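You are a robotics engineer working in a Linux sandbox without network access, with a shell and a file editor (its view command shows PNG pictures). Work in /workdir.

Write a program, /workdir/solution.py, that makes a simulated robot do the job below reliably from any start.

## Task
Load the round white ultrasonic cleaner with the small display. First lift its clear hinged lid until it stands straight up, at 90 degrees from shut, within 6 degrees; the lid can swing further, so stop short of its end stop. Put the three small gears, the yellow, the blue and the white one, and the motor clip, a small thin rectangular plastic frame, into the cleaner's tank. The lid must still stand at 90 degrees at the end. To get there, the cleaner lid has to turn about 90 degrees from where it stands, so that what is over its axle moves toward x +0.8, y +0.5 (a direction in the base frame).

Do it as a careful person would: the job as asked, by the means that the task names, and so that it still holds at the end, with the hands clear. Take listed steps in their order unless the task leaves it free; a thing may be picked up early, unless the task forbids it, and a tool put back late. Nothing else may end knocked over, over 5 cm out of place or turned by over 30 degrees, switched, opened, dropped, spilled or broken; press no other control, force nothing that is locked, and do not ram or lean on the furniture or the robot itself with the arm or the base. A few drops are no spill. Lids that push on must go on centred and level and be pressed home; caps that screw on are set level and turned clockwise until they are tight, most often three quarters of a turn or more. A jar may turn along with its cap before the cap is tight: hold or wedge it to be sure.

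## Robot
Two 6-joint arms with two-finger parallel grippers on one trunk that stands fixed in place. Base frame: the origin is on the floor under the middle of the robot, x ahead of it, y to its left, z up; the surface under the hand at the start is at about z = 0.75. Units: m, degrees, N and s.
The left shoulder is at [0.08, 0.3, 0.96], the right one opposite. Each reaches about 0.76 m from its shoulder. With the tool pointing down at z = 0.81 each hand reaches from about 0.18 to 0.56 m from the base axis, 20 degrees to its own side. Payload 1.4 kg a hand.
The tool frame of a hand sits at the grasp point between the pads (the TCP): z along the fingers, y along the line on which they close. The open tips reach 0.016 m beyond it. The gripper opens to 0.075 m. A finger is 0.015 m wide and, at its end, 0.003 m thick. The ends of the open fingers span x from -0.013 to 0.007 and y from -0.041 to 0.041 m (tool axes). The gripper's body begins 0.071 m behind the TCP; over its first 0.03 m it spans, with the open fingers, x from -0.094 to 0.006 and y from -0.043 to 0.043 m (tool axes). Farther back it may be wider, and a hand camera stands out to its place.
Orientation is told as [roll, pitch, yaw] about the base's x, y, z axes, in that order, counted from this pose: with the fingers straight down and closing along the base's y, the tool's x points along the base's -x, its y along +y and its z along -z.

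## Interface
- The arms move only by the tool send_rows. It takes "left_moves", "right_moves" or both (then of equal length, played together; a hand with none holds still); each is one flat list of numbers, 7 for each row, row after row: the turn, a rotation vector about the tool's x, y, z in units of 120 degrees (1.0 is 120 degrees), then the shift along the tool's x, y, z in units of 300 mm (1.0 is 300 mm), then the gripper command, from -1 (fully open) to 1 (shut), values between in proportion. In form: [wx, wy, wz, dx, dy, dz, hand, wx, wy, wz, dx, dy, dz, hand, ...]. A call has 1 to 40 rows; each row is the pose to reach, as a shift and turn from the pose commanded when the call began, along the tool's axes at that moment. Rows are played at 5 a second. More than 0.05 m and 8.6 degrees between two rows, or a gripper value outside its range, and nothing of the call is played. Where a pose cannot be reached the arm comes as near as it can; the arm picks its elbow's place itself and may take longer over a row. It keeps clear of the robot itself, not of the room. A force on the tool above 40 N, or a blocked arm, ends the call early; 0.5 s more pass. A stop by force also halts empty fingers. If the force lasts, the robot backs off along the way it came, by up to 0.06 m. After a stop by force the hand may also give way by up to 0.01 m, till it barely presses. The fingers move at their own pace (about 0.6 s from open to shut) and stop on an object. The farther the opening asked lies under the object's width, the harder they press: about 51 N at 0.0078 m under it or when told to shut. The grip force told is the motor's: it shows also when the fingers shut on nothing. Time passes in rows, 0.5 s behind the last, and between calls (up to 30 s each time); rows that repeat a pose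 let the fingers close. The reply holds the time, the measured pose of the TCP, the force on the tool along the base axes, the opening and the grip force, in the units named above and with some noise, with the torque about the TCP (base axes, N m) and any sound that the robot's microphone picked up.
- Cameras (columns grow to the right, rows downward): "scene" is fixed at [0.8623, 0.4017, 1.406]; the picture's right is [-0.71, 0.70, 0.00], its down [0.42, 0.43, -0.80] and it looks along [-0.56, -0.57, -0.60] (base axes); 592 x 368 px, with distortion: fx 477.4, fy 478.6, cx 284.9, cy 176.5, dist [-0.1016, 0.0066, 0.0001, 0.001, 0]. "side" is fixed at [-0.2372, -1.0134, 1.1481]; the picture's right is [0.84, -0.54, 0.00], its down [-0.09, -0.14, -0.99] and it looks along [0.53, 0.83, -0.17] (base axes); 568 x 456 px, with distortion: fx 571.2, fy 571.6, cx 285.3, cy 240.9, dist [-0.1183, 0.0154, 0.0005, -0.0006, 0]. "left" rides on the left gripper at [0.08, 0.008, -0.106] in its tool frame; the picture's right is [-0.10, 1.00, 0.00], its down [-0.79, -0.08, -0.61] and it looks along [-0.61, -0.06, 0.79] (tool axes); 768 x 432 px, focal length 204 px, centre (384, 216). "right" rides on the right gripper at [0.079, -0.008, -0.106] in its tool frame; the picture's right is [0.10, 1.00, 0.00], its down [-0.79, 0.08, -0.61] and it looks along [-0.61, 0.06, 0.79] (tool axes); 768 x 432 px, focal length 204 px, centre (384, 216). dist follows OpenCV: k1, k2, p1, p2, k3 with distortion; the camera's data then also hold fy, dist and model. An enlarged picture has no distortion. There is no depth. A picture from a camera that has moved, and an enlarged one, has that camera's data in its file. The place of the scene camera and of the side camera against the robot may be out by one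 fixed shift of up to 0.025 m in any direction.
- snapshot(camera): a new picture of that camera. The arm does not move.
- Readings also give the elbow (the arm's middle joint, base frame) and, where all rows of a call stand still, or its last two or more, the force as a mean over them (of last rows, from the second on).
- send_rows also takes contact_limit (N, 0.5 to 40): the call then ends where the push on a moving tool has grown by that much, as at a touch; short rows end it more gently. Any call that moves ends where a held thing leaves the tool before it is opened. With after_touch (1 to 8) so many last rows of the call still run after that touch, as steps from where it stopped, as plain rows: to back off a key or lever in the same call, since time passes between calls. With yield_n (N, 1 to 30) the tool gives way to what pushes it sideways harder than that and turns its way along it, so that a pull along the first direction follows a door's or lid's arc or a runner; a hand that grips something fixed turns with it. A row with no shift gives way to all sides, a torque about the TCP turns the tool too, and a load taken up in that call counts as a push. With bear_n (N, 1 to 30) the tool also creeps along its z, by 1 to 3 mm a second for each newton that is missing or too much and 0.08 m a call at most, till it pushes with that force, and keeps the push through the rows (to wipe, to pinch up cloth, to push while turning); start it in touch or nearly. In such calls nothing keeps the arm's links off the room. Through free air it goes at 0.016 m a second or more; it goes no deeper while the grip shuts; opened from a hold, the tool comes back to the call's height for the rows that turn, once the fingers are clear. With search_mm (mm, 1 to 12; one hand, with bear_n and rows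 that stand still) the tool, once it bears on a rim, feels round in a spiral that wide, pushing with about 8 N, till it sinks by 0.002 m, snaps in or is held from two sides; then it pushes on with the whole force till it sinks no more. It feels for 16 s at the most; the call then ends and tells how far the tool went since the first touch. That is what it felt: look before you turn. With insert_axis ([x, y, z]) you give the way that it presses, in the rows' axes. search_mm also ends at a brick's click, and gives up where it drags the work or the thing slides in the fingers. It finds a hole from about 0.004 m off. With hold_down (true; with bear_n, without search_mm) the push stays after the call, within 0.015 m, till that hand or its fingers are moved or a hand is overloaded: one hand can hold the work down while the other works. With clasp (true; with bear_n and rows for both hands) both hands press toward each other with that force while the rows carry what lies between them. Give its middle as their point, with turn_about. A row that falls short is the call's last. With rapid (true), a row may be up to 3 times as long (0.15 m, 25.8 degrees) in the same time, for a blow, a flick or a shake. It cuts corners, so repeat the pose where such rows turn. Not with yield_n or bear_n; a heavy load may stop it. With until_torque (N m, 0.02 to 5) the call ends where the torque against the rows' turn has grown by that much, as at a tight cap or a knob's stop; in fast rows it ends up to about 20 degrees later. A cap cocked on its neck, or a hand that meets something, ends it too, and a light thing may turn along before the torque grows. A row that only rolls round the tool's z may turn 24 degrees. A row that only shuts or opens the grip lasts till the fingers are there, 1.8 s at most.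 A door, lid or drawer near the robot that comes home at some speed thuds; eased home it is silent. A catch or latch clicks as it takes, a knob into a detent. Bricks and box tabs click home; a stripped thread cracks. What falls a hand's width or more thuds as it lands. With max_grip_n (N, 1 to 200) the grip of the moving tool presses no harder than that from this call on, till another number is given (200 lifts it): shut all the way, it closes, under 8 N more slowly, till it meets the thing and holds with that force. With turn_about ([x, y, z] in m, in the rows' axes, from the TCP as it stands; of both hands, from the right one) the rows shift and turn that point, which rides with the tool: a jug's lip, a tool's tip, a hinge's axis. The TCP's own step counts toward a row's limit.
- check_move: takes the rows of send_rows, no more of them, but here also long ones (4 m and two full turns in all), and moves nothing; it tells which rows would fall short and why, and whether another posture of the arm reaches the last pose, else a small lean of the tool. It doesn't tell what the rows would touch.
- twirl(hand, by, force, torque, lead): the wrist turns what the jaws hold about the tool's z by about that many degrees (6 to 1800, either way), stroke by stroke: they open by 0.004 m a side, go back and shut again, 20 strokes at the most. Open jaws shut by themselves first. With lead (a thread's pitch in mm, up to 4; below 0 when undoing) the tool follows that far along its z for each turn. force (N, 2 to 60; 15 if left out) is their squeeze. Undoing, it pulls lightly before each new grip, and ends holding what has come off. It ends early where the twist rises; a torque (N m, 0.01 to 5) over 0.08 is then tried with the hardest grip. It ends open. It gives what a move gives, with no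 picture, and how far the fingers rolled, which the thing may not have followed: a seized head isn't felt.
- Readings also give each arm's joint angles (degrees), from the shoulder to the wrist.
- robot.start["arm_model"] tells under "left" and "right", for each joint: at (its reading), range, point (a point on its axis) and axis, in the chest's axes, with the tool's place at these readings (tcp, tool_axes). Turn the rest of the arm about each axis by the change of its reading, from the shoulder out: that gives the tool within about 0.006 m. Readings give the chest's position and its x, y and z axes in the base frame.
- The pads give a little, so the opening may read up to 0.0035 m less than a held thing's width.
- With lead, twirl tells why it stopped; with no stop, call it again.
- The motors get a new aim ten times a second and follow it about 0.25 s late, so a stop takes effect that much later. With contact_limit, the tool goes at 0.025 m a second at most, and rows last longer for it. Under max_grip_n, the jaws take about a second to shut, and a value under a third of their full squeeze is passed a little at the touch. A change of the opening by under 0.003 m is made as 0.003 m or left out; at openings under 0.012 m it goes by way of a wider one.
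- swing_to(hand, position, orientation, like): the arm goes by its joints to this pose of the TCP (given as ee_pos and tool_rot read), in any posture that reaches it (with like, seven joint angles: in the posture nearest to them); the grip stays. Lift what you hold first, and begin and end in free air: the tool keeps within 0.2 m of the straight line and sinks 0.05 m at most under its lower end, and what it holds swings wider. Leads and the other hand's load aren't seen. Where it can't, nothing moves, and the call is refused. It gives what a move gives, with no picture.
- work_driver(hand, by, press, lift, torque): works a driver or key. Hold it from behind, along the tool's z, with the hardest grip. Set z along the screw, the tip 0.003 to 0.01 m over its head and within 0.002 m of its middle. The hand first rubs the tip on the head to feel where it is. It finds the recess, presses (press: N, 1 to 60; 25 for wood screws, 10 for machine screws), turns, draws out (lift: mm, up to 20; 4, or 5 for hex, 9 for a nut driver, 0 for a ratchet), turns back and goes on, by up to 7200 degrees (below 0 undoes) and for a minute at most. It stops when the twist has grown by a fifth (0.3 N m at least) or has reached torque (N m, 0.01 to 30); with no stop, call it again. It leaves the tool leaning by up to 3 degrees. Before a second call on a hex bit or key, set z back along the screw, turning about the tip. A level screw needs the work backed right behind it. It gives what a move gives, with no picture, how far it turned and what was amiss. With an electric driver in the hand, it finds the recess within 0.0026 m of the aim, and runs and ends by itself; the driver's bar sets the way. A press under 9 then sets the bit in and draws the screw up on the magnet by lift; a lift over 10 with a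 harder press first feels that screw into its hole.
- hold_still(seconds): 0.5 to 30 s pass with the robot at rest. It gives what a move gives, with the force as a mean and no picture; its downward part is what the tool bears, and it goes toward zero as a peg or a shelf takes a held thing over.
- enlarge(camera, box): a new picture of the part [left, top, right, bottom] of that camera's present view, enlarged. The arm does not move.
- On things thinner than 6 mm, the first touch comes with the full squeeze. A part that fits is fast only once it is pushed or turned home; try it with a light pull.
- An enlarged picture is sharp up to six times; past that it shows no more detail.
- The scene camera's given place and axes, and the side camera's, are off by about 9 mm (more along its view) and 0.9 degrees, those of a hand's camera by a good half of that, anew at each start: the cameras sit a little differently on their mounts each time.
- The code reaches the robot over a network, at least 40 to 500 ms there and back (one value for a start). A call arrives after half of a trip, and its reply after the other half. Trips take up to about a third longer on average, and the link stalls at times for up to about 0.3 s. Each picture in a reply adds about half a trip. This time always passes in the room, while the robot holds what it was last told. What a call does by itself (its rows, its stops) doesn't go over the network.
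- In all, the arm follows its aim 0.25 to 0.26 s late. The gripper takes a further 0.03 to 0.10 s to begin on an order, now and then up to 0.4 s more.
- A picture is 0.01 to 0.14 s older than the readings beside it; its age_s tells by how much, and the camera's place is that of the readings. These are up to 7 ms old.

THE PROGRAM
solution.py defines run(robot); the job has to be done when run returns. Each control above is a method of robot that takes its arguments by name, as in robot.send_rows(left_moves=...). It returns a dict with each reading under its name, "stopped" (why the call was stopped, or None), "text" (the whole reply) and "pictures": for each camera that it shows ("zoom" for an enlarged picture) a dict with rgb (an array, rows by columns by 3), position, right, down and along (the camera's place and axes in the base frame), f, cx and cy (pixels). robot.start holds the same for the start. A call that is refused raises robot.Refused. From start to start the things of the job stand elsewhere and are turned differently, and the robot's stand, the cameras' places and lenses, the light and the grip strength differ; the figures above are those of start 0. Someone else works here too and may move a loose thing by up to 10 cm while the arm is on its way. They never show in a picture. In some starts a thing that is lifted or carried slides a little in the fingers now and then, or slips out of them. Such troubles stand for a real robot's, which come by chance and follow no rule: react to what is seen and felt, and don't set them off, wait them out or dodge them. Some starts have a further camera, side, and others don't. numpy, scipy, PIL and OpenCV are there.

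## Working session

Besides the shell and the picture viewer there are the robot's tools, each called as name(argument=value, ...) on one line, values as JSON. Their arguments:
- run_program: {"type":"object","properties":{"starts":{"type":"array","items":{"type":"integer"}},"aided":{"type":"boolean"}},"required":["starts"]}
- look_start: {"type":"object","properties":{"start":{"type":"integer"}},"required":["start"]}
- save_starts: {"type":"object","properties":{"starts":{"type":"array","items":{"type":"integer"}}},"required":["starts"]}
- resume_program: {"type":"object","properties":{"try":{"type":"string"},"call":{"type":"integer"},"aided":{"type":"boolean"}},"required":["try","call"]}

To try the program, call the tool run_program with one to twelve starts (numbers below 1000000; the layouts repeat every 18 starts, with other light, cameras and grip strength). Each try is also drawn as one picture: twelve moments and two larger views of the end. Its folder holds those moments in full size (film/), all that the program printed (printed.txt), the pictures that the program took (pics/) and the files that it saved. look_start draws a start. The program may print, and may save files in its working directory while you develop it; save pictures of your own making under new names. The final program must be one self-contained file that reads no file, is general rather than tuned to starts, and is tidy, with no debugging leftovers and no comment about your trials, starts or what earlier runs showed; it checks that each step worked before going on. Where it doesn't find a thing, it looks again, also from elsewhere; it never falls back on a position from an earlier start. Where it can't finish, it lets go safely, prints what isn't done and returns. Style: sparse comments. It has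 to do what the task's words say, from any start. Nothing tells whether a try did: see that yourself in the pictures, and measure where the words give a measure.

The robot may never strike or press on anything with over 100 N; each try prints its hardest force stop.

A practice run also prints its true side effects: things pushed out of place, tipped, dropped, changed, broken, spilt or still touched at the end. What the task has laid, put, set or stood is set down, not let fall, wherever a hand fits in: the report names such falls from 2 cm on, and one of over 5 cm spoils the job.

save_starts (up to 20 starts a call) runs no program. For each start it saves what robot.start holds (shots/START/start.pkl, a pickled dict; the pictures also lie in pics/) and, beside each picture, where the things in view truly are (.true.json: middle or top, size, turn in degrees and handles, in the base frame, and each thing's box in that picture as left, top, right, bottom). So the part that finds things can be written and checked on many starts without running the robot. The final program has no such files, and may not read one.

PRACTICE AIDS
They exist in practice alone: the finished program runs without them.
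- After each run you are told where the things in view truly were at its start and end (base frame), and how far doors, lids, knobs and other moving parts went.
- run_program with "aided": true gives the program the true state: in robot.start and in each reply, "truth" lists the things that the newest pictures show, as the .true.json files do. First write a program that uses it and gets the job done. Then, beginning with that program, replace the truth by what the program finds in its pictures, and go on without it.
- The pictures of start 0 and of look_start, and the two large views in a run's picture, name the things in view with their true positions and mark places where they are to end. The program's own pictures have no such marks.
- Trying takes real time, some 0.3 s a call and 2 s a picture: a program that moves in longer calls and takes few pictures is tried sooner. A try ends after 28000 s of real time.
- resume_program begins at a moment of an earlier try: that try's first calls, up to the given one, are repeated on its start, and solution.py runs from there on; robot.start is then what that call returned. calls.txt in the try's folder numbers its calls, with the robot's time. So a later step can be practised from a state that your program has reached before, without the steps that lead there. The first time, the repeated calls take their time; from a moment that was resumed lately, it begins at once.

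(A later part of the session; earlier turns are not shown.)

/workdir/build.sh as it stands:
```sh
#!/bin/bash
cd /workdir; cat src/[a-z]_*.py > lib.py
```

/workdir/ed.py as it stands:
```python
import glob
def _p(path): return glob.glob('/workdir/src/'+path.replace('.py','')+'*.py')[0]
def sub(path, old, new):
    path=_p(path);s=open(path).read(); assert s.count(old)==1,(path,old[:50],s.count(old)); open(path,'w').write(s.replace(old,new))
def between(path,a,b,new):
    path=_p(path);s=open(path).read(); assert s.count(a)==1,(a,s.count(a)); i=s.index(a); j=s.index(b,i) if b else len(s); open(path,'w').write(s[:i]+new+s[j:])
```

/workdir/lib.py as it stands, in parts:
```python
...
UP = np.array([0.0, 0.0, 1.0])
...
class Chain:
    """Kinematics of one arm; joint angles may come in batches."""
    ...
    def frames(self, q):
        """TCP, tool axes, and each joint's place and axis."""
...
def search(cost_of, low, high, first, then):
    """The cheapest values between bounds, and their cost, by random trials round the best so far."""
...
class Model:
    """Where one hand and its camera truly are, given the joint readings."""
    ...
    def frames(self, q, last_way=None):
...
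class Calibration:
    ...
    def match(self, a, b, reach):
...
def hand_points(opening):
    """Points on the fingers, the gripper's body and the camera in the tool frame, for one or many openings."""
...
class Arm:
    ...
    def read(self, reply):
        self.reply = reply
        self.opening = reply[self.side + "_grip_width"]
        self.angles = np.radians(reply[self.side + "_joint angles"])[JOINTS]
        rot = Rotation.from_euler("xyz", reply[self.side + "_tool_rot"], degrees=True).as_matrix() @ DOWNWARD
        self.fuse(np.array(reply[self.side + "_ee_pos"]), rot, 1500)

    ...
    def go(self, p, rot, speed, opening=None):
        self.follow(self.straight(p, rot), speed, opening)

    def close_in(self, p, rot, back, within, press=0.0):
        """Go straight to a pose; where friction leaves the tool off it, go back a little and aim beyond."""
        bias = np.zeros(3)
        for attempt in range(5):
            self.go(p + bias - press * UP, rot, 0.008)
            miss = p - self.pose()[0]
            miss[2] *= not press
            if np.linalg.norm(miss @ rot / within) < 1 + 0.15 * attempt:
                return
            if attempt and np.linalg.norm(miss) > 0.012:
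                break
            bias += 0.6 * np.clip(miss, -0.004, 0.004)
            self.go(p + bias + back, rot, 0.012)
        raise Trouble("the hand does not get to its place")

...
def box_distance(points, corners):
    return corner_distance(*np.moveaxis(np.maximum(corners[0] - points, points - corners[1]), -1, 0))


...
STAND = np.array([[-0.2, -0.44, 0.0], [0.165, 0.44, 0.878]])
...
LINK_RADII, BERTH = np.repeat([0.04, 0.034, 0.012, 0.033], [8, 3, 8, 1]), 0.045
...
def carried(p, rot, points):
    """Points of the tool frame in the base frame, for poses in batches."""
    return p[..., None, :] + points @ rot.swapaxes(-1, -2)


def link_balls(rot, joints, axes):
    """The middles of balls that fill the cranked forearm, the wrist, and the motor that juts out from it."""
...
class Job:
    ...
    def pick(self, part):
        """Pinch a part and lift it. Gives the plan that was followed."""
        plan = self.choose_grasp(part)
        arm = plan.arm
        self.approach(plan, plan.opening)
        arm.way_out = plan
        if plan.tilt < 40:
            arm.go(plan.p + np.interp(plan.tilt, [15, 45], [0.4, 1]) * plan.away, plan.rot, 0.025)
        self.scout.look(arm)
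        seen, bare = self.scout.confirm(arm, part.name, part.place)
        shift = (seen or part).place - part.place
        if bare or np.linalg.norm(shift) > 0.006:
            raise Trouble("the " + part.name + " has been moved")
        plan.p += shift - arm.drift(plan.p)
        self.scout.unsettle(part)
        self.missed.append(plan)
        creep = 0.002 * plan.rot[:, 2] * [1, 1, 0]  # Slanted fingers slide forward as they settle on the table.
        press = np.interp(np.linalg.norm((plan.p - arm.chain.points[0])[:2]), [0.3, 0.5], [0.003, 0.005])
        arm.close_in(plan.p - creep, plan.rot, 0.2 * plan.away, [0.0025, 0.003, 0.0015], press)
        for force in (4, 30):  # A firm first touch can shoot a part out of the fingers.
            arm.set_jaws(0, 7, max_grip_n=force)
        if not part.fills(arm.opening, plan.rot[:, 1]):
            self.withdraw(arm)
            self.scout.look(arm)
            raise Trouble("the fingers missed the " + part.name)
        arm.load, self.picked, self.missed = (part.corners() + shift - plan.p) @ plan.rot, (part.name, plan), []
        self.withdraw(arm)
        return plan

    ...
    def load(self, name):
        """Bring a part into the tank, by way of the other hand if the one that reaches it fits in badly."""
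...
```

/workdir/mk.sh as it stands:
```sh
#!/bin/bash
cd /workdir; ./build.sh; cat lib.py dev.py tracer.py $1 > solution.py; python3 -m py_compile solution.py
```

run_program(starts=[213])

```text
start 213: the program ran to its end; ended at 421 s after 147 calls; force stops 1, the hardest at 40 N; side effects: none; picture: runs/034_start213/film.png
truly, at the start (base frame, m): cleaner lid middle [0.417, 0.045, 0.842], turned to -0.0 degrees (shut 0.0, open 105.0); spur gear middle [0.404, -0.214, 0.753], turned -168.0 degrees; ultrasonic cleaner middle [0.406, 0.032, 0.794], turned -41.0 degrees; spur gear middle [0.388, -0.275, 0.753], turned 22.0 degrees; spur gear middle [0.535, -0.154, 0.753], turned -167.0 degrees; motor clip middle [0.244, -0.19, 0.753], turned -93.0 degrees; car power switch middle [0.432, -0.314, 0.8], slid to 0.0 (shut 0.0, open 0.008); running chassis front left wheel middle [0.409, -0.292, 0.79], turned to 0.0 degrees (shut 0.0, open 360.0); running chassis middle [0.456, -0.321, 0.791], turned 25.0 degrees; running chassis front right wheel middle [0.463, -0.267, 0.79], turned to 0.0 degrees (shut 0.0, open 360.0); running chassis drive gear middle [0.466, -0.342, 0.791], turned to 0.0 degrees (shut 0.0, open 360.0); running chassis rear left wheel middle [0.449, -0.377, 0.79], turned to 0.0 degrees (shut 0.0, open 360.0); pit stand middle [0.456, -0.322, 0.765], turned 25.0 degrees; running chassis rear right wheel middle [0.503, -0.352, 0.79], turned to 0.0 degrees (shut 0.0, open 360.0); sponge middle [0.301, -0.279, 0.762]; ultrasonic cleaner plug middle [0.513, 0.159, 0.793], turned -45.0 degrees
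truly, at the end (base frame, m): cleaner lid middle [0.463, 0.098, 0.91], turned to 90.1 degrees (shut 0.0, open 105.0); spur gear middle [0.421, 0.076, 0.787], turned 147.0 degrees; ultrasonic cleaner middle [0.406, 0.032, 0.794], turned -41.0 degrees; spur gear middle [0.427, 0.058, 0.787], turned 95.0 degrees; spur gear middle [0.441, 0.039, 0.787], turned 155.0 degrees; motor clip middle [0.424, 0.058, 0.789], turned -122.0 degrees; car power switch middle [0.432, -0.314, 0.8], slid to 0.0 (shut 0.0, open 0.008); running chassis front left wheel middle [0.409, -0.292, 0.79], turned to 0.0 degrees (shut 0.0, open 360.0); running chassis middle [0.456, -0.321, 0.791], turned 25.0 degrees; running chassis front right wheel middle [0.463, -0.267, 0.79], turned to 0.0 degrees (shut 0.0, open 360.0); running chassis drive gear middle [0.466, -0.342, 0.791], turned to 0.0 degrees (shut 0.0, open 360.0); running chassis pinion gear middle [0.459, -0.355, 0.79], turned to 0.0 degrees (shut 0.0, open 360.0); running chassis rear left wheel middle [0.449, -0.377, 0.79], turned to 0.0 degrees (shut 0.0, open 360.0); pit stand middle [0.456, -0.322, 0.765], turned 25.0 degrees; running chassis rear right wheel middle [0.503, -0.352, 0.79], turned to 0.0 degrees (shut 0.0, open 360.0); sponge middle [0.301, -0.279, 0.762]
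truly, parts that move: cleaner lid turns from 0 (shut) to 105 (open) degrees: -0 at the start, -0 to 90.1 on the way, 90.1 at the end; car power switch slides from 0 (shut) to 8 (open) mm: 0 at the start, 0 to 0 on the way, 0 at the end; running chassis front left wheel turns from 0 (shut) to 360 (open) degrees: 0 at the start, 0 to 0 on the way, 0 at the end; running chassis front right wheel turns from 0 (shut) to 360 (open) degrees: 0 at the start, 0 to 0 on the way, 0 at the end; running chassis drive gear turns from 0 (shut) to 360 (open) degrees: 0 at the start, 0 to 0 on the way, 0 at the end; running chassis rear left wheel turns from 0 (shut) to 360 (open) degrees: 0 at the start, 0 to 0 on the way, 0 at the end; running chassis rear right wheel turns from 0 (shut) to 360 (open) degrees: 0 at the start, 0 to 0 on the way, 0 at the end; running chassis pinion gear turns from 0 (shut) to 360 (open) degrees: 0 at the start, 0 to 0 on the way, 0 at the end
clock 421 cpu 129 pics 50 mb 464 ['KIN right 89.6', 'LID 88.5 true None', ' row 13 (right hand): force on tool pass', 'LID 89.0 true None']
```

```bash
cd /workdir && grep -n "force on" runs/034_start213/trace.txt | cut -c1-400; n=$(grep -n "force on" runs/034_start213/trace.txt | head -1 | cut -d: -f1); sed -n "$((n-25)),$((n+45))p" runs/034_start213/trace.txt | cut -c1-220; sed -n '/^def run/,$p' solution.py | tail -100
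```

```text
47:  STOP stopped in row 13 (right hand): the force on the tool passed its limit at 40 N (the readin [-0.2, 0.5, -0.3]
48:TROUBLE  row 13 (right hand): force on tool passed its limit at 40 N (readings play<play<send
   go pick<load<fetch miss [1.8 0.7 1.7] F [0.7, -0.2, 2.1] w33.9 t120
  locate#18 yellow gear 0.97 [ 409.8 -211.8] off [ 0.  -0.3] links 7 el 55 z750
   drift [ 0.4 -0.5  0.1] links 7
   go close_in<pick<load miss [ 1.7 -0.1 -4.9] F [-1.5, -0.2, 6.7] w33.9 t126
   jaws 0.0 -> 16.6 6.2 N
   jaws 0.0 -> 16.3 25.9 N
   go withdraw<pick<load miss [ 1.2 -0.3  0.6] F [1.2, 0.8, -3.1] w16.3 t137
  plan_placing right gap 6 open 21 y-30 t14 l21
  way [  33.4 -116.4   60.9   18.2  -61.4   60.9   13.4  -45.4   42.9    0.     0.    15. ]
   via 1
   shift cleaner_shif [-0.1  0.1 -0.1]
   drift [ 0.5 -0.8  0.4] links 7
   entry miss [ 0.3 -0.1 -1.1] [-4.4, -5.5, 1.4]
   go close_in<set_down<load miss [1.3 0.2 0.4] F [-0.7, -1.1, 2.1] w16.0 t154
   jaws 21.3 -> 21.1 0.1 N
   go withdraw<set_down<load miss [0.9 0.4 2.5] F [0.0, -0.2, -1.1] w21.1 t160
  locate#21 yellow gear 0.78 [425.8  79.2] off [ 3.7 31.5] links 7 el 75 z781
  tank#21 let go [-0.3 27.5 12.5] new [-26.3 -17.7]
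  locate#23 blue gear 0.63 [ 393.6 -272.9] off [-0.2 -0.2] links 7 el 83 z750
  plan_grasp right gap 3 open 32 y-7 t35 l0
  locate#25 blue gear 0.81 [ 393.9 -273.4] off [ 0.2 -0.5] links 7 el 58 z750
  plan_grasp right gap 7 open 32 y-19 t35 l-0
   go pick<load<fetch miss [ 1.8 -0.   3.2] F [-2.0, -0.1, 1.4] w32.0 t197
  locate#27 blue gear 0.87 [ 393.4 -273.2] off [-0.2 -0.2] links 7 el 40 z750
   drift [0.2 0.2 0.4] links 7
  STOP stopped in row 13 (right hand): the force on the tool passed its limit at 40 N (the readin [-0.2, 0.5, -0.3]
TROUBLE  row 13 (right hand): force on tool passed its limit at 40 N (readings play<play<send
   go withdraw<recover<attempt miss [-2.  -0.2 -2.6] F [1.8, 0.2, -0.9] w32.0 t206
  locate#29 blue gear 0.74 [ 393.5 -273.4] off [11.5  4.2] links 7 el 74 z750
  plan_grasp right gap 7 open 32 y-19 t35 l0
   go pick<load<fetch miss [1.7 0.6 2.2] F [-1.0, 0.4, 2.1] w32.0 t223
  locate#31 blue gear 0.91 [ 393.5 -273.1] off [0.  0.2] links 7 el 41 z750
   drift [0.2 0.  0.3] links 7
   go close_in<pick<load miss [ 3.  -0.4 -4.7] F [-9.3, 0.7, 13.5] w32.0 t230
   go close_in<pick<load miss [-0.9  0.2 -1.9] F [1.0, -1.1, -2.0] w32.0 t232
   go close_in<pick<load miss [ 1.4 -1.9 -4.7] F [-8.6, 0.9, 11.0] w32.0 t234
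   jaws 0.0 -> 14.7 4.8 N
   jaws 0.0 -> 14.1 26.0 N
   go withdraw<pick<load miss [-1.1 -0.   0.5] F [0.6, -0.4, -2.3] w14.1 t245
  plan_placing right gap 7 open 19 y52 t41 l-0
  way [  26.3 -100.9   60.5    1.7  -48.2   60.5    1.3  -35.6   42.5    0.     0.    15. ]
   via 1
   shift cleaner_shif [0.7 0.6 0.7]
   drift [ 0.7 -0.7  0.2] links 7
   entry miss [-0.4  0.7  0.2] [-2.5, -2.8, 1.6]
   go close_in<set_down<load miss [1.  1.5 0.5] F [0.3, 0.2, 2.2] w14.1 t260
   jaws 19.1 -> 19.2 0.1 N
   go withdraw<set_down<load miss [0.5 0.1 2.8] F [0.5, 0.4, -2.5] w19.2 t266
   via 1
  locate#34 blue gear 0.80 [432.3  60.4] off [10.2 12.8] links 7 el 76 z781
  tank#34 let go [ 8.3 11.7 11.1] new [-16.4  -0.5]
  locate#36 white gear 1.16 [ 539.7 -151.7] off [1.  0.3] links 7 el 66 z750
  plan_grasp right gap 12 open 33 y17 t10 l0
   go pick<load<fetch miss [ 0.4  0.7 -0.8] F [-1.1, -0.7, 1.3] w33.3 t290
  locate#38 white gear 1.10 [ 539.7 -151.7] off [0. 0.] links 7 el 55 z750
   drift [ 0.5 -0.8 -0.2] links 7
   go close_in<pick<load miss [ 1.   0.6 -6.4] F [-1.6, -0.1, 4.1] w33.0 t296
   jaws 0.0 -> 16.0 2.7 N
   jaws 0.0 -> 15.0 26.4 N
   go withdraw<pick<load miss [0.6 0.3 2.7] F [0.0, 0.6, -2.0] w15.0 t308
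  plan_placing right gap 6 open 20 y-19 t35 l11
  way [ 12.3 -83.1  59.4  -3.6 -31.6  59.4  -1.9 -16.4  41.4   0.    0.   15. ]
   via 1
   shift cleaner_shif [ 0.1 -0.   0.1]
   drift [ 0.3 -0.4 -0.2] links 7
   entry miss [ 0.8 -0.1 -0.3] [-3.1, -4.5, -0.3]
   go close_in<set_down<load miss [1.  0.9 1.6] F [-3.2, -4.7, 1.6] w15.4 t325
   jaws 20.0 -> 20.2 0.1 N
   go withdraw<set_down<load miss [ 0.3 -0.4  2.3] F [0.5, -0.7, -1.9] w20.2 t331
  locate#41 white gear 0.50 [446.3  40.4] off [24.2 -7.2] links 7 el 74 z781
  tank#41 let go [20.8 -6.3 14.5] new [-10.3  23.1]
def run(robot):
    for step, trouble in Job(robot).run().items():
        print(f"Not done: {step} ({trouble})")


import pickle, types, time
np.set_printoptions(precision=1, suppress=True, linewidth=200)
def freeze(p):
    v=p.view
    return dict(jpg=cv2.imencode('.png',p.rgb)[1],k=p.k,place=v.place,axes=v.axes,q=v.q,opening=v.opening,mount=v.model.mount(),links=v.links,nominal=(v.model.camera_place,v.model.camera_axes),wood=getattr(v.model,'wood',None),slack=v.slack)
def thaw(d):
    p=Picture.__new__(Picture);p.rgb=cv2.imdecode(d['jpg'],1);p.k=d['k']
    m=types.SimpleNamespace(mount=lambda:d['mount'],camera_place=d['nominal'][0],camera_axes=d['nominal'][1],wood=d.get('wood'))
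    p.view=View.__new__(View);p.view.__dict__.update(place=d['place'],axes=d['axes'],q=d['q'],opening=d['opening'],model=m,links=d['links'],slack=d.get('slack'));return p


import sys, traceback
LOG=dict(pics=[],events=[],truth={});LINES=[]
def say(*a):
    LINES.append(' '.join(str(x) for x in a))
def wrap(owner,name,after):
    old=getattr(owner,name) if not isinstance(owner,dict) else owner[name]
    def new(*a,**k):
        r=old(*a,**k);after(r,*a,**k);return r
    if isinstance(owner,dict): owner[name]=new
    else: setattr(owner,name,new)
def callers():
    f=sys._getframe(2);out=[]
    while f:
        if f.f_code.co_name not in('new','<module>','run','callers'):out.append(f.f_code.co_name)
        f=f.f_back
    return '<'.join(out[:3])
def ang(R): return 'y%.0f t%.0f l%.0f'%(heading(np.cross(R[:,1],UP)),np.degrees(np.arctan2(-R[2,0],-R[2,2])),np.degrees(np.arcsin(R[2,1])))
JOB=[None]
def cl():
    c=JOB[0].room.cleaner
    return None if c is None else (c.pose.copy(),c.angle)
def on_look(r,arm,w): LOG['pics'].append([callers(),r,cl(),len(LINES),dict(LOG['truth'])])
wrap(Arm,'look',on_look)
class TimeUp(Exception): pass
def on_read(r,arm,reply):
    if reply['clock']>1300: raise TimeUp()
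    for t in reply.get('truth') or []:
        if t['name'] in('spur gear','motor clip','cleaner lid','ultrasonic cleaner'): LOG['truth'][t['name'],t.get('size',[0])[0]]=t
    if reply.get('stopped'): say('  STOP',reply['stopped'][:90],reply[arm.side+'_ft_force'])
wrap(Arm,'read',on_read)
def on_go(r,arm,p,rot,speed,opening=None):
    say('   go',callers(),'miss',(p-arm.pose()[0])*1000,'F',arm.reply[arm.side+'_ft_force'],'w%.1f'%(arm.opening*1000),'t%.0f'%arm.reply['clock'])
wrap(Arm,'go',on_go)
LOG['moves']=[]
_play=Arm.play
def play(arm,aims,**k):
    q0,a0=arm.q.copy(),arm.aim.copy()
    try: _play(arm,aims,**k)
    finally:
        LOG['moves'].append((arm.side,callers(),q0,a0,np.array(aims),arm.q.copy(),arm.reply['clock'],arm.opening,arm.reply[arm.side+'_ft_force'],len(LINES)))
        if np.abs(aims[-1]-arm.q).max()>np.radians(2.8) and not arm.reply['stopped']: say('  LAG',len(aims),np.degrees(aims[-1]-arm.q),'q',np.degrees(arm.q),arm.reply['text'][:300].replace('\n',' | '))
Arm.play=play
wrap(Scout,'find_in_tank',lambda r,j,n,p:say('  tank#%d'%(len(LOG['pics'])-1),'let go',(p-j.room.cleaner.floor)*1000,'new',None if r is None else ((r.place-j.room.cleaner.floor)@j.room.cleaner.axes)[:2]*1000))
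wrap(Arm,'set_jaws',lambda r,arm,o,*a,**k:say('   jaws %.1f -> %.1f'%(o*1000,arm.opening*1000),arm.reply[arm.side+'_grip_force'],'N'))
wrap(Arm,'drift',lambda r,arm,p:say('   drift',r*1000,'links',arm.view.links))
wrap(Room,'route',lambda r,*a:len(r)>1 and say('   via',len(r)-1))
wrap(Scout,'survey',lambda r,j,arm:j.pictures[-1].view is arm.view and LOG['pics'][-1][0].startswith('survey') and not LINES[-1:]==['x'] and not any(l.startswith('survey '+arm.side) for l in LINES) and say('survey',arm.side,[p.view.links for p in j.pictures],'tips',len(arm.model.tips_seen)))
wrap(Cleaner,'fit',lambda r,c,pics:say(' fit',np.array(r),c.pose[:3]*1000,np.degrees(c.pose[3:])))
wrap(Cleaner,'shift_seen',lambda r,c,p:say('   shift',callers()[:12],None if r is None else r@c.axes*1000))
def on_lid(r,c,p,shift):
    k=r.argmax();say('   lidview#%d %.1f score %.1f rival %.1f'%(len(LOG['pics'])-1,LID_ANGLES[k],r[k],r[np.abs(LID_ANGLES-LID_ANGLES[k])>6].max()),(p.view.place-c.middle)@c.axes*100)
wrap(Cleaner,'lid_scores',on_lid)
wrap(globals(),'locate',lambda r,pic,name,c,h:say('  locate#%d'%(len(LOG['pics'])-1),name,'%.2f'%r.score,r.place[:2]*1000,'off',(r.place-c)[:2]*1000,'links',JOB[0].scout.pictures[-1].view.links,'el %.0f'%np.degrees(np.arcsin(unit(pic.view.place-c)[2])),'z%.0f'%(c[2]*1000)))
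wrap(globals(),'plan_lid',lambda r,room,arm,g:say(' lidplan',arm.side,'%.1f'%r[0],None if r[1] is None else r[1][[0,-1]].ravel()))
for nm in('plan_grasp','plan_placing'):
    wrap(globals(),nm,lambda r,room,arm,*a,nm=nm,**k:say(' ',nm,arm.side,None if r is None else 'gap %.0f open %.0f %s'%(r.gap*1000,r.opening*1000,ang(r.rot))))
wrap(globals(),'way_over_rim',lambda r,room,plan:say('  way',np.array(r).ravel()*1000))
_follow=Arm.follow
def follow(arm,path,speed=0.03,opening=None,**k):
    _follow(arm,path,speed,opening,**k)
    if callers().startswith('set_down') or sys._getframe(1).f_code.co_name=='set_down': say('   entry miss',(arm.model.frames(path[-1])[0]-arm.pose()[0])*1000,arm.reply[arm.side+'_ft_force'])
Arm.follow=follow
wrap(Scout,'measure_lid',lambda r,j,*a:say('LID %.1f'%j.room.cleaner.angle,'true',LOG['truth'].get(('cleaner lid',0),{}).get('now')))
wrap(Job,'swing_lid',lambda r,j,arm,st:say('KIN %s %.1f'%(arm.side,j.room.cleaner.angle)))
_init=Trouble.__init__
def _t(self,*a): say('TROUBLE',a[0].replace('the arm was stopped: stopped in','').replace('the ','')[:70],callers());_init(self,*a)
Trouble.__init__=_t
_ji=Job.__init__
def _j(self,robot): JOB[0]=self;_ji(self,robot)
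Job.__init__=_j
_run=run
def run(robot):
    t=time.process_time()
    try: _run(robot)
    except Exception: print(traceback.format_exc()[-1500:]);say(traceback.format_exc())
    finally:
        j=JOB[0];print('clock %.0f cpu %.0f pics %d'%(max(a.reply['clock'] for a in j.arms),time.process_time()-t,len(LOG['pics'])),'mb',__import__('resource').getrusage(0).ru_maxrss//1024,[l[:48].replace('TROUBLE ','') for l in LINES if l.startswith(('TROUBLE','LID','KIN'))][:12])
        for e in LOG['pics']: e[1]=freeze(e[1])
        LOG['errors']=[a.model.errors for a in j.arms];LOG['cleaner']=cl()
        pickle.dump(LOG,open('log.pkl','wb'));open('trace.txt','w').write('\n'.join(LINES)+'\n')
```

```bash
cd /workdir && cat an25.py | head -30; python3 - <<'E'
import pickle,glob,numpy as np
from lib import *
np.set_printoptions(precision=1,suppress=True,linewidth=200)
L=pickle.load(open('runs/034_start213/log.pkl','rb'))
st=pickle.load(open(sorted(glob.glob('shots/*/start.pkl'))[0],'rb'))
ch=Chain(st['arm_model']['right'],np.array(st['chest position']),np.array(st['chest axes']))
m=Model(ch);m.errors=L['errors'][0]
print(np.degrees(m.errors[:6]), np.degrees(ch.low),np.degrees(ch.high))
for mv in L['moves']:
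    if 196<mv[6]<236:
        side,cal,q0,a0,aims,q1,t,op,F,n=mv
        print(cal,t,len(aims),'F',F,'end',m.frames(q1)[0]*1000,np.degrees(q1))
        if 200<t<204 or 228<t<231:
            for i,a in enumerate(aims):
                p,rot,j,ax=m.frames(a)
                pts=carried(p,rot,hand_points(0.032))
                b=link_balls(rot,j,ax)
                print('   ',i+1,p*1000,'low %.1f'%(pts[:,2].min()*1000),'cam',(p+rot@[0.091,0,-0.103])*1000,'stand %.0f'%((box_distance(b,STAND)-LINK_RADII).min()*1000),np.degrees(a))
E
```

```text
import glob,re
for f in sorted(glob.glob('runs/0[123]*/trace.txt')):
    L=open(f).read().split('\n');name=None;pl=None
    for i,l in enumerate(L):
        m=re.match(r'\s+locate#\d+ (\w+ \w+) .*z750',l)
        if m:name=m[1]
        if 'plan_grasp' in l and 'None' not in l: pl=l
        if name=='motor clip' and re.match(r'\s+jaws 0.0 ',l) and 'close_in<pick' in L[i-1]:
            after=[]
            for x in L[i+1:]:
                if 'TROUBLE' in x: after.append(x[8:60]);break
                if 'withdraw<set_down' in x: after.append('set '+x.split()[-2]);break
            print(f[5:17],pl.strip()[11:].ljust(48),L[i-1].split('miss')[1].split('F')[0],L[i-1].split()[-2],l.strip()[9:].ljust(16),after)
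[ 0.   0.1  0.1 -1.6 -0.7 -0. ] [-145.5  -85.5   26.8  -85.5    4.5 -115.5] [170.5 115.5 172.5  85.5 175.5 115.5]
send<follow<follow 196.8 4 F [-2.0, -0.1, 1.4] end [ 364.8 -264.   838.6] [ 12.4   1.9 141.4   8.1 108.4  27.1]
send<follow<follow 203.3 14 F [-0.2, 0.5, -0.3] end [ 380.4 -271.5  767.3] [ 10.2  19.7 143.3 -11.6 107.3  25.4]
    1 [ 362.2 -266.3  831.6] low 814.1 cam [ 237.1 -221.3  866.4] stand 153 [ 12.2   3.  142.    7.2 108.4  26.8]
    2 [ 363.4 -266.1  826.8] low 809.4 cam [ 238.2 -221.5  861.9] stand 152 [ 12.    4.1 142.3   5.7 108.1  26.7]
    3 [ 365.3 -266.2  819.8] low 802.4 cam [ 240.  -222.   854.9] stand 149 [ 11.7   5.8 142.7   3.6 107.7  26.5]
    4 [ 367.2 -267.   812.9] low 795.5 cam [ 241.9 -222.8  847.9] stand 147 [ 11.5   7.5 143.    1.4 107.6  26.2]
    5 [ 369.2 -267.7  805.9] low 788.6 cam [ 243.8 -223.5  840.8] stand 144 [ 11.3   9.2 143.2  -0.7 107.5  26. ]
    6 [ 371.2 -268.5  799. ] low 781.6 cam [ 245.7 -224.3  833.8] stand 142 [ 11.   11.  143.4  -2.8 107.4  25.8]
    7 [ 373.1 -269.3  792.1] low 774.7 cam [ 247.7 -225.1  826.7] stand 140 [ 10.8  12.8 143.6  -4.9 107.2  25.6]
    8 [ 375.1 -270.   785.1] low 767.8 cam [ 249.6 -225.9  819.7] stand 139 [ 10.5  14.7 143.6  -6.9 107.1  25.4]
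    9 [ 377.1 -270.7  778.2] low 760.9 cam [ 251.6 -226.6  812.7] stand 137 [ 10.3  16.6 143.7  -9.  107.   25.1]
    10 [ 380.4 -271.3  771.9] low 754.7 cam [ 254.7 -227.2  805.9] stand 134 [ 10.1  18.5 143.4 -11.  106.9  24.9]
    11 [ 385.4 -271.5  766.4] low 749.3 cam [ 259.4 -227.5  799.5] stand 132 [  9.9  20.4 142.9 -12.9 106.7  24.7]
    12 [ 389.2 -271.6  763. ] low 745.8 cam [ 263.1 -227.6  795.3] stand 132 [  9.7  21.7 142.5 -14.2 106.7  24.6]
    13 [ 389.9 -271.8  760.6] low 743.4 cam [ 263.7 -227.9  792.9] stand 130 [  9.6  22.4 142.5 -14.8 106.6  24.5]
    14 [ 389.9 -271.8  760.6] low 743.4 cam [ 263.7 -227.9  792.9] stand 130 [  9.6  22.4 142.5 -14.8 106.6  24.5]
send<follow<follow 205.9 8 F [1.8, 0.2, -0.9] end [ 362.3 -261.2  863. ] [ 13.   -3.3 140.1  13.3 108.3  27.4]
send<follow<follow 210.7 11 F [-4.1, 0.7, -1.7] end [ 432.8 -285.5  887.4] [  2.5  25.2  94.5  51.8  86.  -19.7]
send<follow<follow 220.8 11 F [2.7, -0.1, 0.8] end [ 360.6 -263.   860.6] [ 12.7  -2.9 140.2  13.5 108.4  27.3]
send<follow<follow 222.6 4 F [-1.0, 0.4, 2.1] end [ 364.7 -265.   839.6] [ 12.2   1.6 141.5   8.2 108.3  27.1]
send<follow<follow 229.7 14 F [-9.3, 0.7, 13.5] end [ 385.  -271.4  766.8] [ 10.1  20.4 142.8 -12.4 107.2  24.8]
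    1 [ 362.  -265.9  832.1] low 814.7 cam [ 236.8 -221.2  867.1] stand 153 [ 12.    2.8 142.1   7.2 108.   26.8]
    2 [ 363.3 -266.3  827.4] low 810.0 cam [ 238.1 -221.8  862.5] stand 152 [ 11.8   3.9 142.3   5.7 107.8  26.7]
    3 [ 365.3 -267.   820.4] low 803.0 cam [ 240.1 -222.4  855.4] stand 149 [ 11.6   5.6 142.7   3.6 107.7  26.5]
    4 [ 367.3 -267.6  813.4] low 796.0 cam [ 242.  -223.1  848.3] stand 147 [ 11.4   7.3 143.    1.5 107.6  26.3]
    5 [ 369.3 -268.2  806.4] low 789.0 cam [ 244.  -223.8  841.2] stand 144 [ 11.1   9.1 143.3  -0.7 107.5  26. ]
    6 [ 371.3 -268.9  799.4] low 782.0 cam [ 245.9 -224.5  834.1] stand 142 [ 10.9  10.9 143.5  -2.8 107.3  25.8]
    7 [ 373.2 -269.5  792.4] low 775.0 cam [ 247.8 -225.2  827. ] stand 141 [ 10.7  12.8 143.6  -4.9 107.2  25.6]
    8 [ 375.2 -270.2  785.4] low 768.1 cam [ 249.8 -225.8  819.9] stand 139 [ 10.5  14.6 143.6  -6.9 107.1  25.4]
    9 [ 377.3 -270.8  778.4] low 761.1 cam [ 251.8 -226.5  812.8] stand 137 [ 10.3  16.6 143.6  -8.9 107.   25.2]
    10 [ 381.1 -271.1  772.3] low 755.0 cam [ 255.4 -226.9  806.1] stand 135 [ 10.1  18.5 143.3 -10.9 106.9  25. ]
    11 [ 386.6 -271.1  766.9] low 749.8 cam [ 260.6 -227.   799.8] stand 133 [  9.9  20.5 142.7 -12.8 106.8  24.8]
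    12 [ 389.4 -271.3  762.9] low 745.7 cam [ 263.3 -227.2  795.3] stand 132 [  9.8  21.8 142.4 -14.1 106.7  24.7]
    13 [ 390.  -271.5  760.5] low 743.4 cam [ 263.9 -227.5  792.9] stand 131 [  9.7  22.4 142.4 -14.7 106.7  24.6]
    14 [ 390.  -271.5  760.5] low 743.4 cam [ 263.9 -227.5  792.9] stand 131 [  9.7  22.4 142.4 -14.7 106.7  24.6]
send<follow<follow 231.7 5 F [1.0, -1.1, -2.0] end [ 384.9 -269.2  786.2] [ 10.4  15.6 142.8  -8.5 107.2  25.3]
send<follow<follow 234.0 7 F [-8.6, 0.9, 11.0] end [ 388.3 -270.1  766.7] [ 10.1  20.8 142.4 -13.  106.9  24.8]
send<set_jaws<pick 235.4 2 F [-2.4, 0.0, 3.6] end [ 388.2 -269.8  766.9] [ 10.2  20.7 142.4 -12.9 107.   24.9]
```

```bash
cd /workdir && grep -c "STOP" runs/0[123]*/trace.txt | grep -v ":0" ; ls -d runs/0[123]*/trace.txt | wc -l; grep -h "STOP" -A1 runs/0[23]*/trace.txt | cut -c1-160 | head -40; python3 - <<'E'
import glob,re,numpy as np
rows=[]
for f in sorted(glob.glob('runs/03[0-4]*/trace.txt')+glob.glob('runs/02[3-9]*/trace.txt')):
    L=open(f).read().split('\n');pl=None;loc=None
    for i,l in enumerate(L):
        m=re.search(r'plan_grasp (\w+) gap (-?\d+) open \d+ y(-?\d+) t(-?\d+)',l)
        if m: pl=m
        m=re.match(r'\s+locate#\d+ (\w+ \w+) [\d.]+ \[\s*([-\d.]+)\s+([-\d.]+)\s*\].*z750',l)
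        if m: loc=m
        m=re.search(r'go close_in<pick<load miss \[(.*?)\] F \[(.*?)\]',l)
        if m and 'drift' in L[i-1]:
            miss=np.array(m[1].split(),float);F=np.array(m[2].split(','),float)
            s=-0.3 if pl[1]=='right' else 0.3
            rows.append((np.hypot(float(loc[2])/1e3-0.08,float(loc[3])/1e3-s),int(pl[4]),miss[2],F[2],np.linalg.norm(F)))
r=np.array(rows);print(len(r))
for a,b in [(0,.25),(.25,.3),(.3,.35),(.35,.4),(.4,.45),(.45,.5),(.5,.55),(.55,.7)]:
    for t0,t1 in[(-20,20),(20,60)]:
        k=(r[:,0]>=a)&(r[:,0]<b)&(r[:,1]>=t0)&(r[:,1]<t1)
        if k.any(): print(a,b,t0,t1,k.sum(),'missz %.1f±%.1f'%(r[k,2].mean(),r[k,2].std()),'Fz %.1f min %.1f max %.1f'%(r[k,3].mean(),r[k,3].min(),r[k,3].max()),'|F|max %.1f'%r[k,4].max())
E
```

```text
runs/010_start5/trace.txt:1
runs/012_start12/trace.txt:2
runs/013_start21/trace.txt:1
runs/013_start23/trace.txt:1
runs/014_start44/trace.txt:1
runs/014_start46/trace.txt:2
runs/014_start51/trace.txt:2
runs/014_start53/trace.txt:1
runs/017_start57/trace.txt:1
runs/017_start68/trace.txt:1
runs/017_start71/trace.txt:1
runs/019_start76/trace.txt:2
runs/019_start78/trace.txt:1
runs/019_start83/trace.txt:1
runs/019_start86/trace.txt:1
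runs/020_start104/trace.txt:3
runs/020_start105/trace.txt:1
runs/020_start91/trace.txt:3
runs/020_start97/trace.txt:1
runs/021_start109/trace.txt:4
runs/021_start123/trace.txt:1
runs/022_start128/trace.txt:1
runs/022_start132/trace.txt:2
runs/022_start134/trace.txt:1
runs/022_start139/trace.txt:1
runs/025_start162/trace.txt:1
runs/025_start163/trace.txt:1
runs/025_start176/trace.txt:3
runs/025_start205/trace.txt:2
runs/025_start206/trace.txt:1
runs/030_start166/trace.txt:1
runs/030_start169/trace.txt:5
runs/031_start132/trace.txt:1
runs/034_start213/trace.txt:1
90
  STOP stopped in row 5 (right hand): the force on the tool passed its limit at 40 N (the reading [8.5, 3.5, -0.5]
TROUBLE  row 5 (right hand): force on tool passed its limit at 40 N (readings  play<play<send
--
  STOP stopped in row 20 (left hand): the force on the tool passed its limit at 40 N (the reading [-23.5, 11.4, 1.9]
TROUBLE  row 20 (left hand): force on tool passed its limit at 40 N (readings  play<play<send
  STOP stopped in row 2 (left hand): the force on the tool passed its limit at 40 N (the readings [10.0, -5.6, -1.7]
TROUBLE  row 2 (left hand): force on tool passed its limit at 40 N (readings a play<play<send
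--
  STOP stopped in row 1 (right hand): the held thing left the tool; the commanded pose is now the [-3.5, -1.9, 0.6]
TROUBLE  row 1 (right hand): held thing left tool; commanded pose is now measu play<play<send
--
  STOP stopped in row 2 (right hand): the held thing left the tool; the commanded pose is now the [-1.4, -0.1, 0.3]
TROUBLE  row 2 (right hand): held thing left tool; commanded pose is now measu play<play<send
--
  STOP stopped in row 13 (right hand): the held thing left the tool; the commanded pose is now th [-0.5, 0.2, -0.2]
TROUBLE  row 13 (right hand): held thing left tool; commanded pose is now meas play<play<send
--
  STOP stopped in row 3 (right hand): the held thing left the tool; the commanded pose is now the [-8.9, -4.9, 1.3]
TROUBLE  row 3 (right hand): held thing left tool; commanded pose is now measu play<play<send
--
  STOP stopped in row 7 (right hand): the held thing left the tool; the commanded pose is now the [-0.1, -0.3, -0.4]
TROUBLE  row 7 (right hand): held thing left tool; commanded pose is now measu play<play<send
--
  STOP stopped in row 10 (right hand): the held thing left the tool; the commanded pose is now th [1.2, -0.8, -0.2]
TROUBLE  row 10 (right hand): held thing left tool; commanded pose is now meas play<play<send
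--
  STOP stopped in row 5 (right hand): the held thing left the tool; the commanded pose is now the [0.8, -0.2, 0.6]
TROUBLE  row 5 (right hand): held thing left tool; commanded pose is now measu play<play<send
--
  STOP stopped in row 10 (right hand): the held thing left the tool; the commanded pose is now th [0.4, 0.5, 1.0]
TROUBLE  row 10 (right hand): held thing left tool; commanded pose is now meas play<play<send
--
  STOP stopped in row 6 (right hand): the force on the tool passed its limit at 40 N (the reading [-0.2, -0.5, 0.2]
TROUBLE  row 6 (right hand): force on tool passed its limit at 40 N (readings  play<play<send
--
  STOP stopped in row 8 (right hand): the held thing left the tool; the commanded pose is now the [0.5, -0.4, 0.2]
TROUBLE  row 8 (right hand): held thing left tool; commanded pose is now measu play<play<send
--
  STOP stopped in row 6 (right hand): the held thing left the tool; the commanded pose is now the [0.4, -0.6, -0.4]
TROUBLE  row 6 (right hand): held thing left tool; commanded pose is now measu play<play<send
189
0 0.25 -20 20 10 missz -4.6±0.3 Fz 9.4 min 7.6 max 11.5 |F|max 12.2
0.25 0.3 -20 20 9 missz -4.5±0.2 Fz 8.0 min 6.8 max 9.1 |F|max 9.6
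0.3 0.35 -20 20 18 missz -5.0±0.3 Fz 6.6 min 5.4 max 7.9 |F|max 8.6
0.3 0.35 20 60 2 missz -4.8±0.1 Fz 13.3 min 13.1 max 13.5 |F|max 16.4
0.35 0.4 -20 20 16 missz -5.6±0.4 Fz 5.8 min 5.2 max 7.1 |F|max 7.4
0.35 0.4 20 60 3 missz -5.6±0.2 Fz 10.8 min 8.4 max 14.7 |F|max 18.6
0.4 0.45 -20 20 29 missz -6.0±0.4 Fz 4.8 min 3.3 max 6.6 |F|max 7.7
0.45 0.5 -20 20 31 missz -6.4±0.3 Fz 4.3 min 3.4 max 5.9 |F|max 10.4
0.45 0.5 20 60 1 missz -7.2±0.0 Fz 3.8 min 3.8 max 3.8 |F|max 8.6
0.5 0.55 -20 20 9 missz -6.6±0.3 Fz 4.2 min 2.9 max 4.7 |F|max 9.8
0.5 0.55 20 60 23 missz -6.8±0.4 Fz 3.2 min 2.0 max 4.5 |F|max 13.7
0.55 0.7 20 60 38 missz -6.7±0.7 Fz 2.7 min 1.3 max 5.0 |F|max 15.1
```

```bash
cd /workdir && python3 - <<'E'
from ed import *
sub('d_arm','self.go(p + bias - press * UP, rot, 0.008)','self.go(p + bias - press * UP, rot, 0.005 if press else 0.008)')
sub('i_job','''        press = np.interp(np.linalg.norm((plan.p - arm.chain.points[0])[:2]), [0.3, 0.5], [0.003, 0.005])
''','''        reach = np.linalg.norm((plan.p - arm.chain.points[0])[:2])
        press = np.interp(reach, [0.3, 0.5], [0.003 if plan.tilt < 20 else 0.0015, 0.005])
''')
E
./build.sh && diff lib.py final_033.py; ./mk.sh
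```

```text
651c651
<             self.go(p + bias - press * UP, rot, 0.005 if press else 0.008)
---
>             self.go(p + bias - press * UP, rot, 0.008)
1761,1762c1761
<         reach = np.linalg.norm((plan.p - arm.chain.points[0])[:2])
<         press = np.interp(reach, [0.3, 0.5], [0.003 if plan.tilt < 20 else 0.0015, 0.005])
---
>         press = np.interp(np.linalg.norm((plan.p - arm.chain.points[0])[:2]), [0.3, 0.5], [0.003, 0.005])
```

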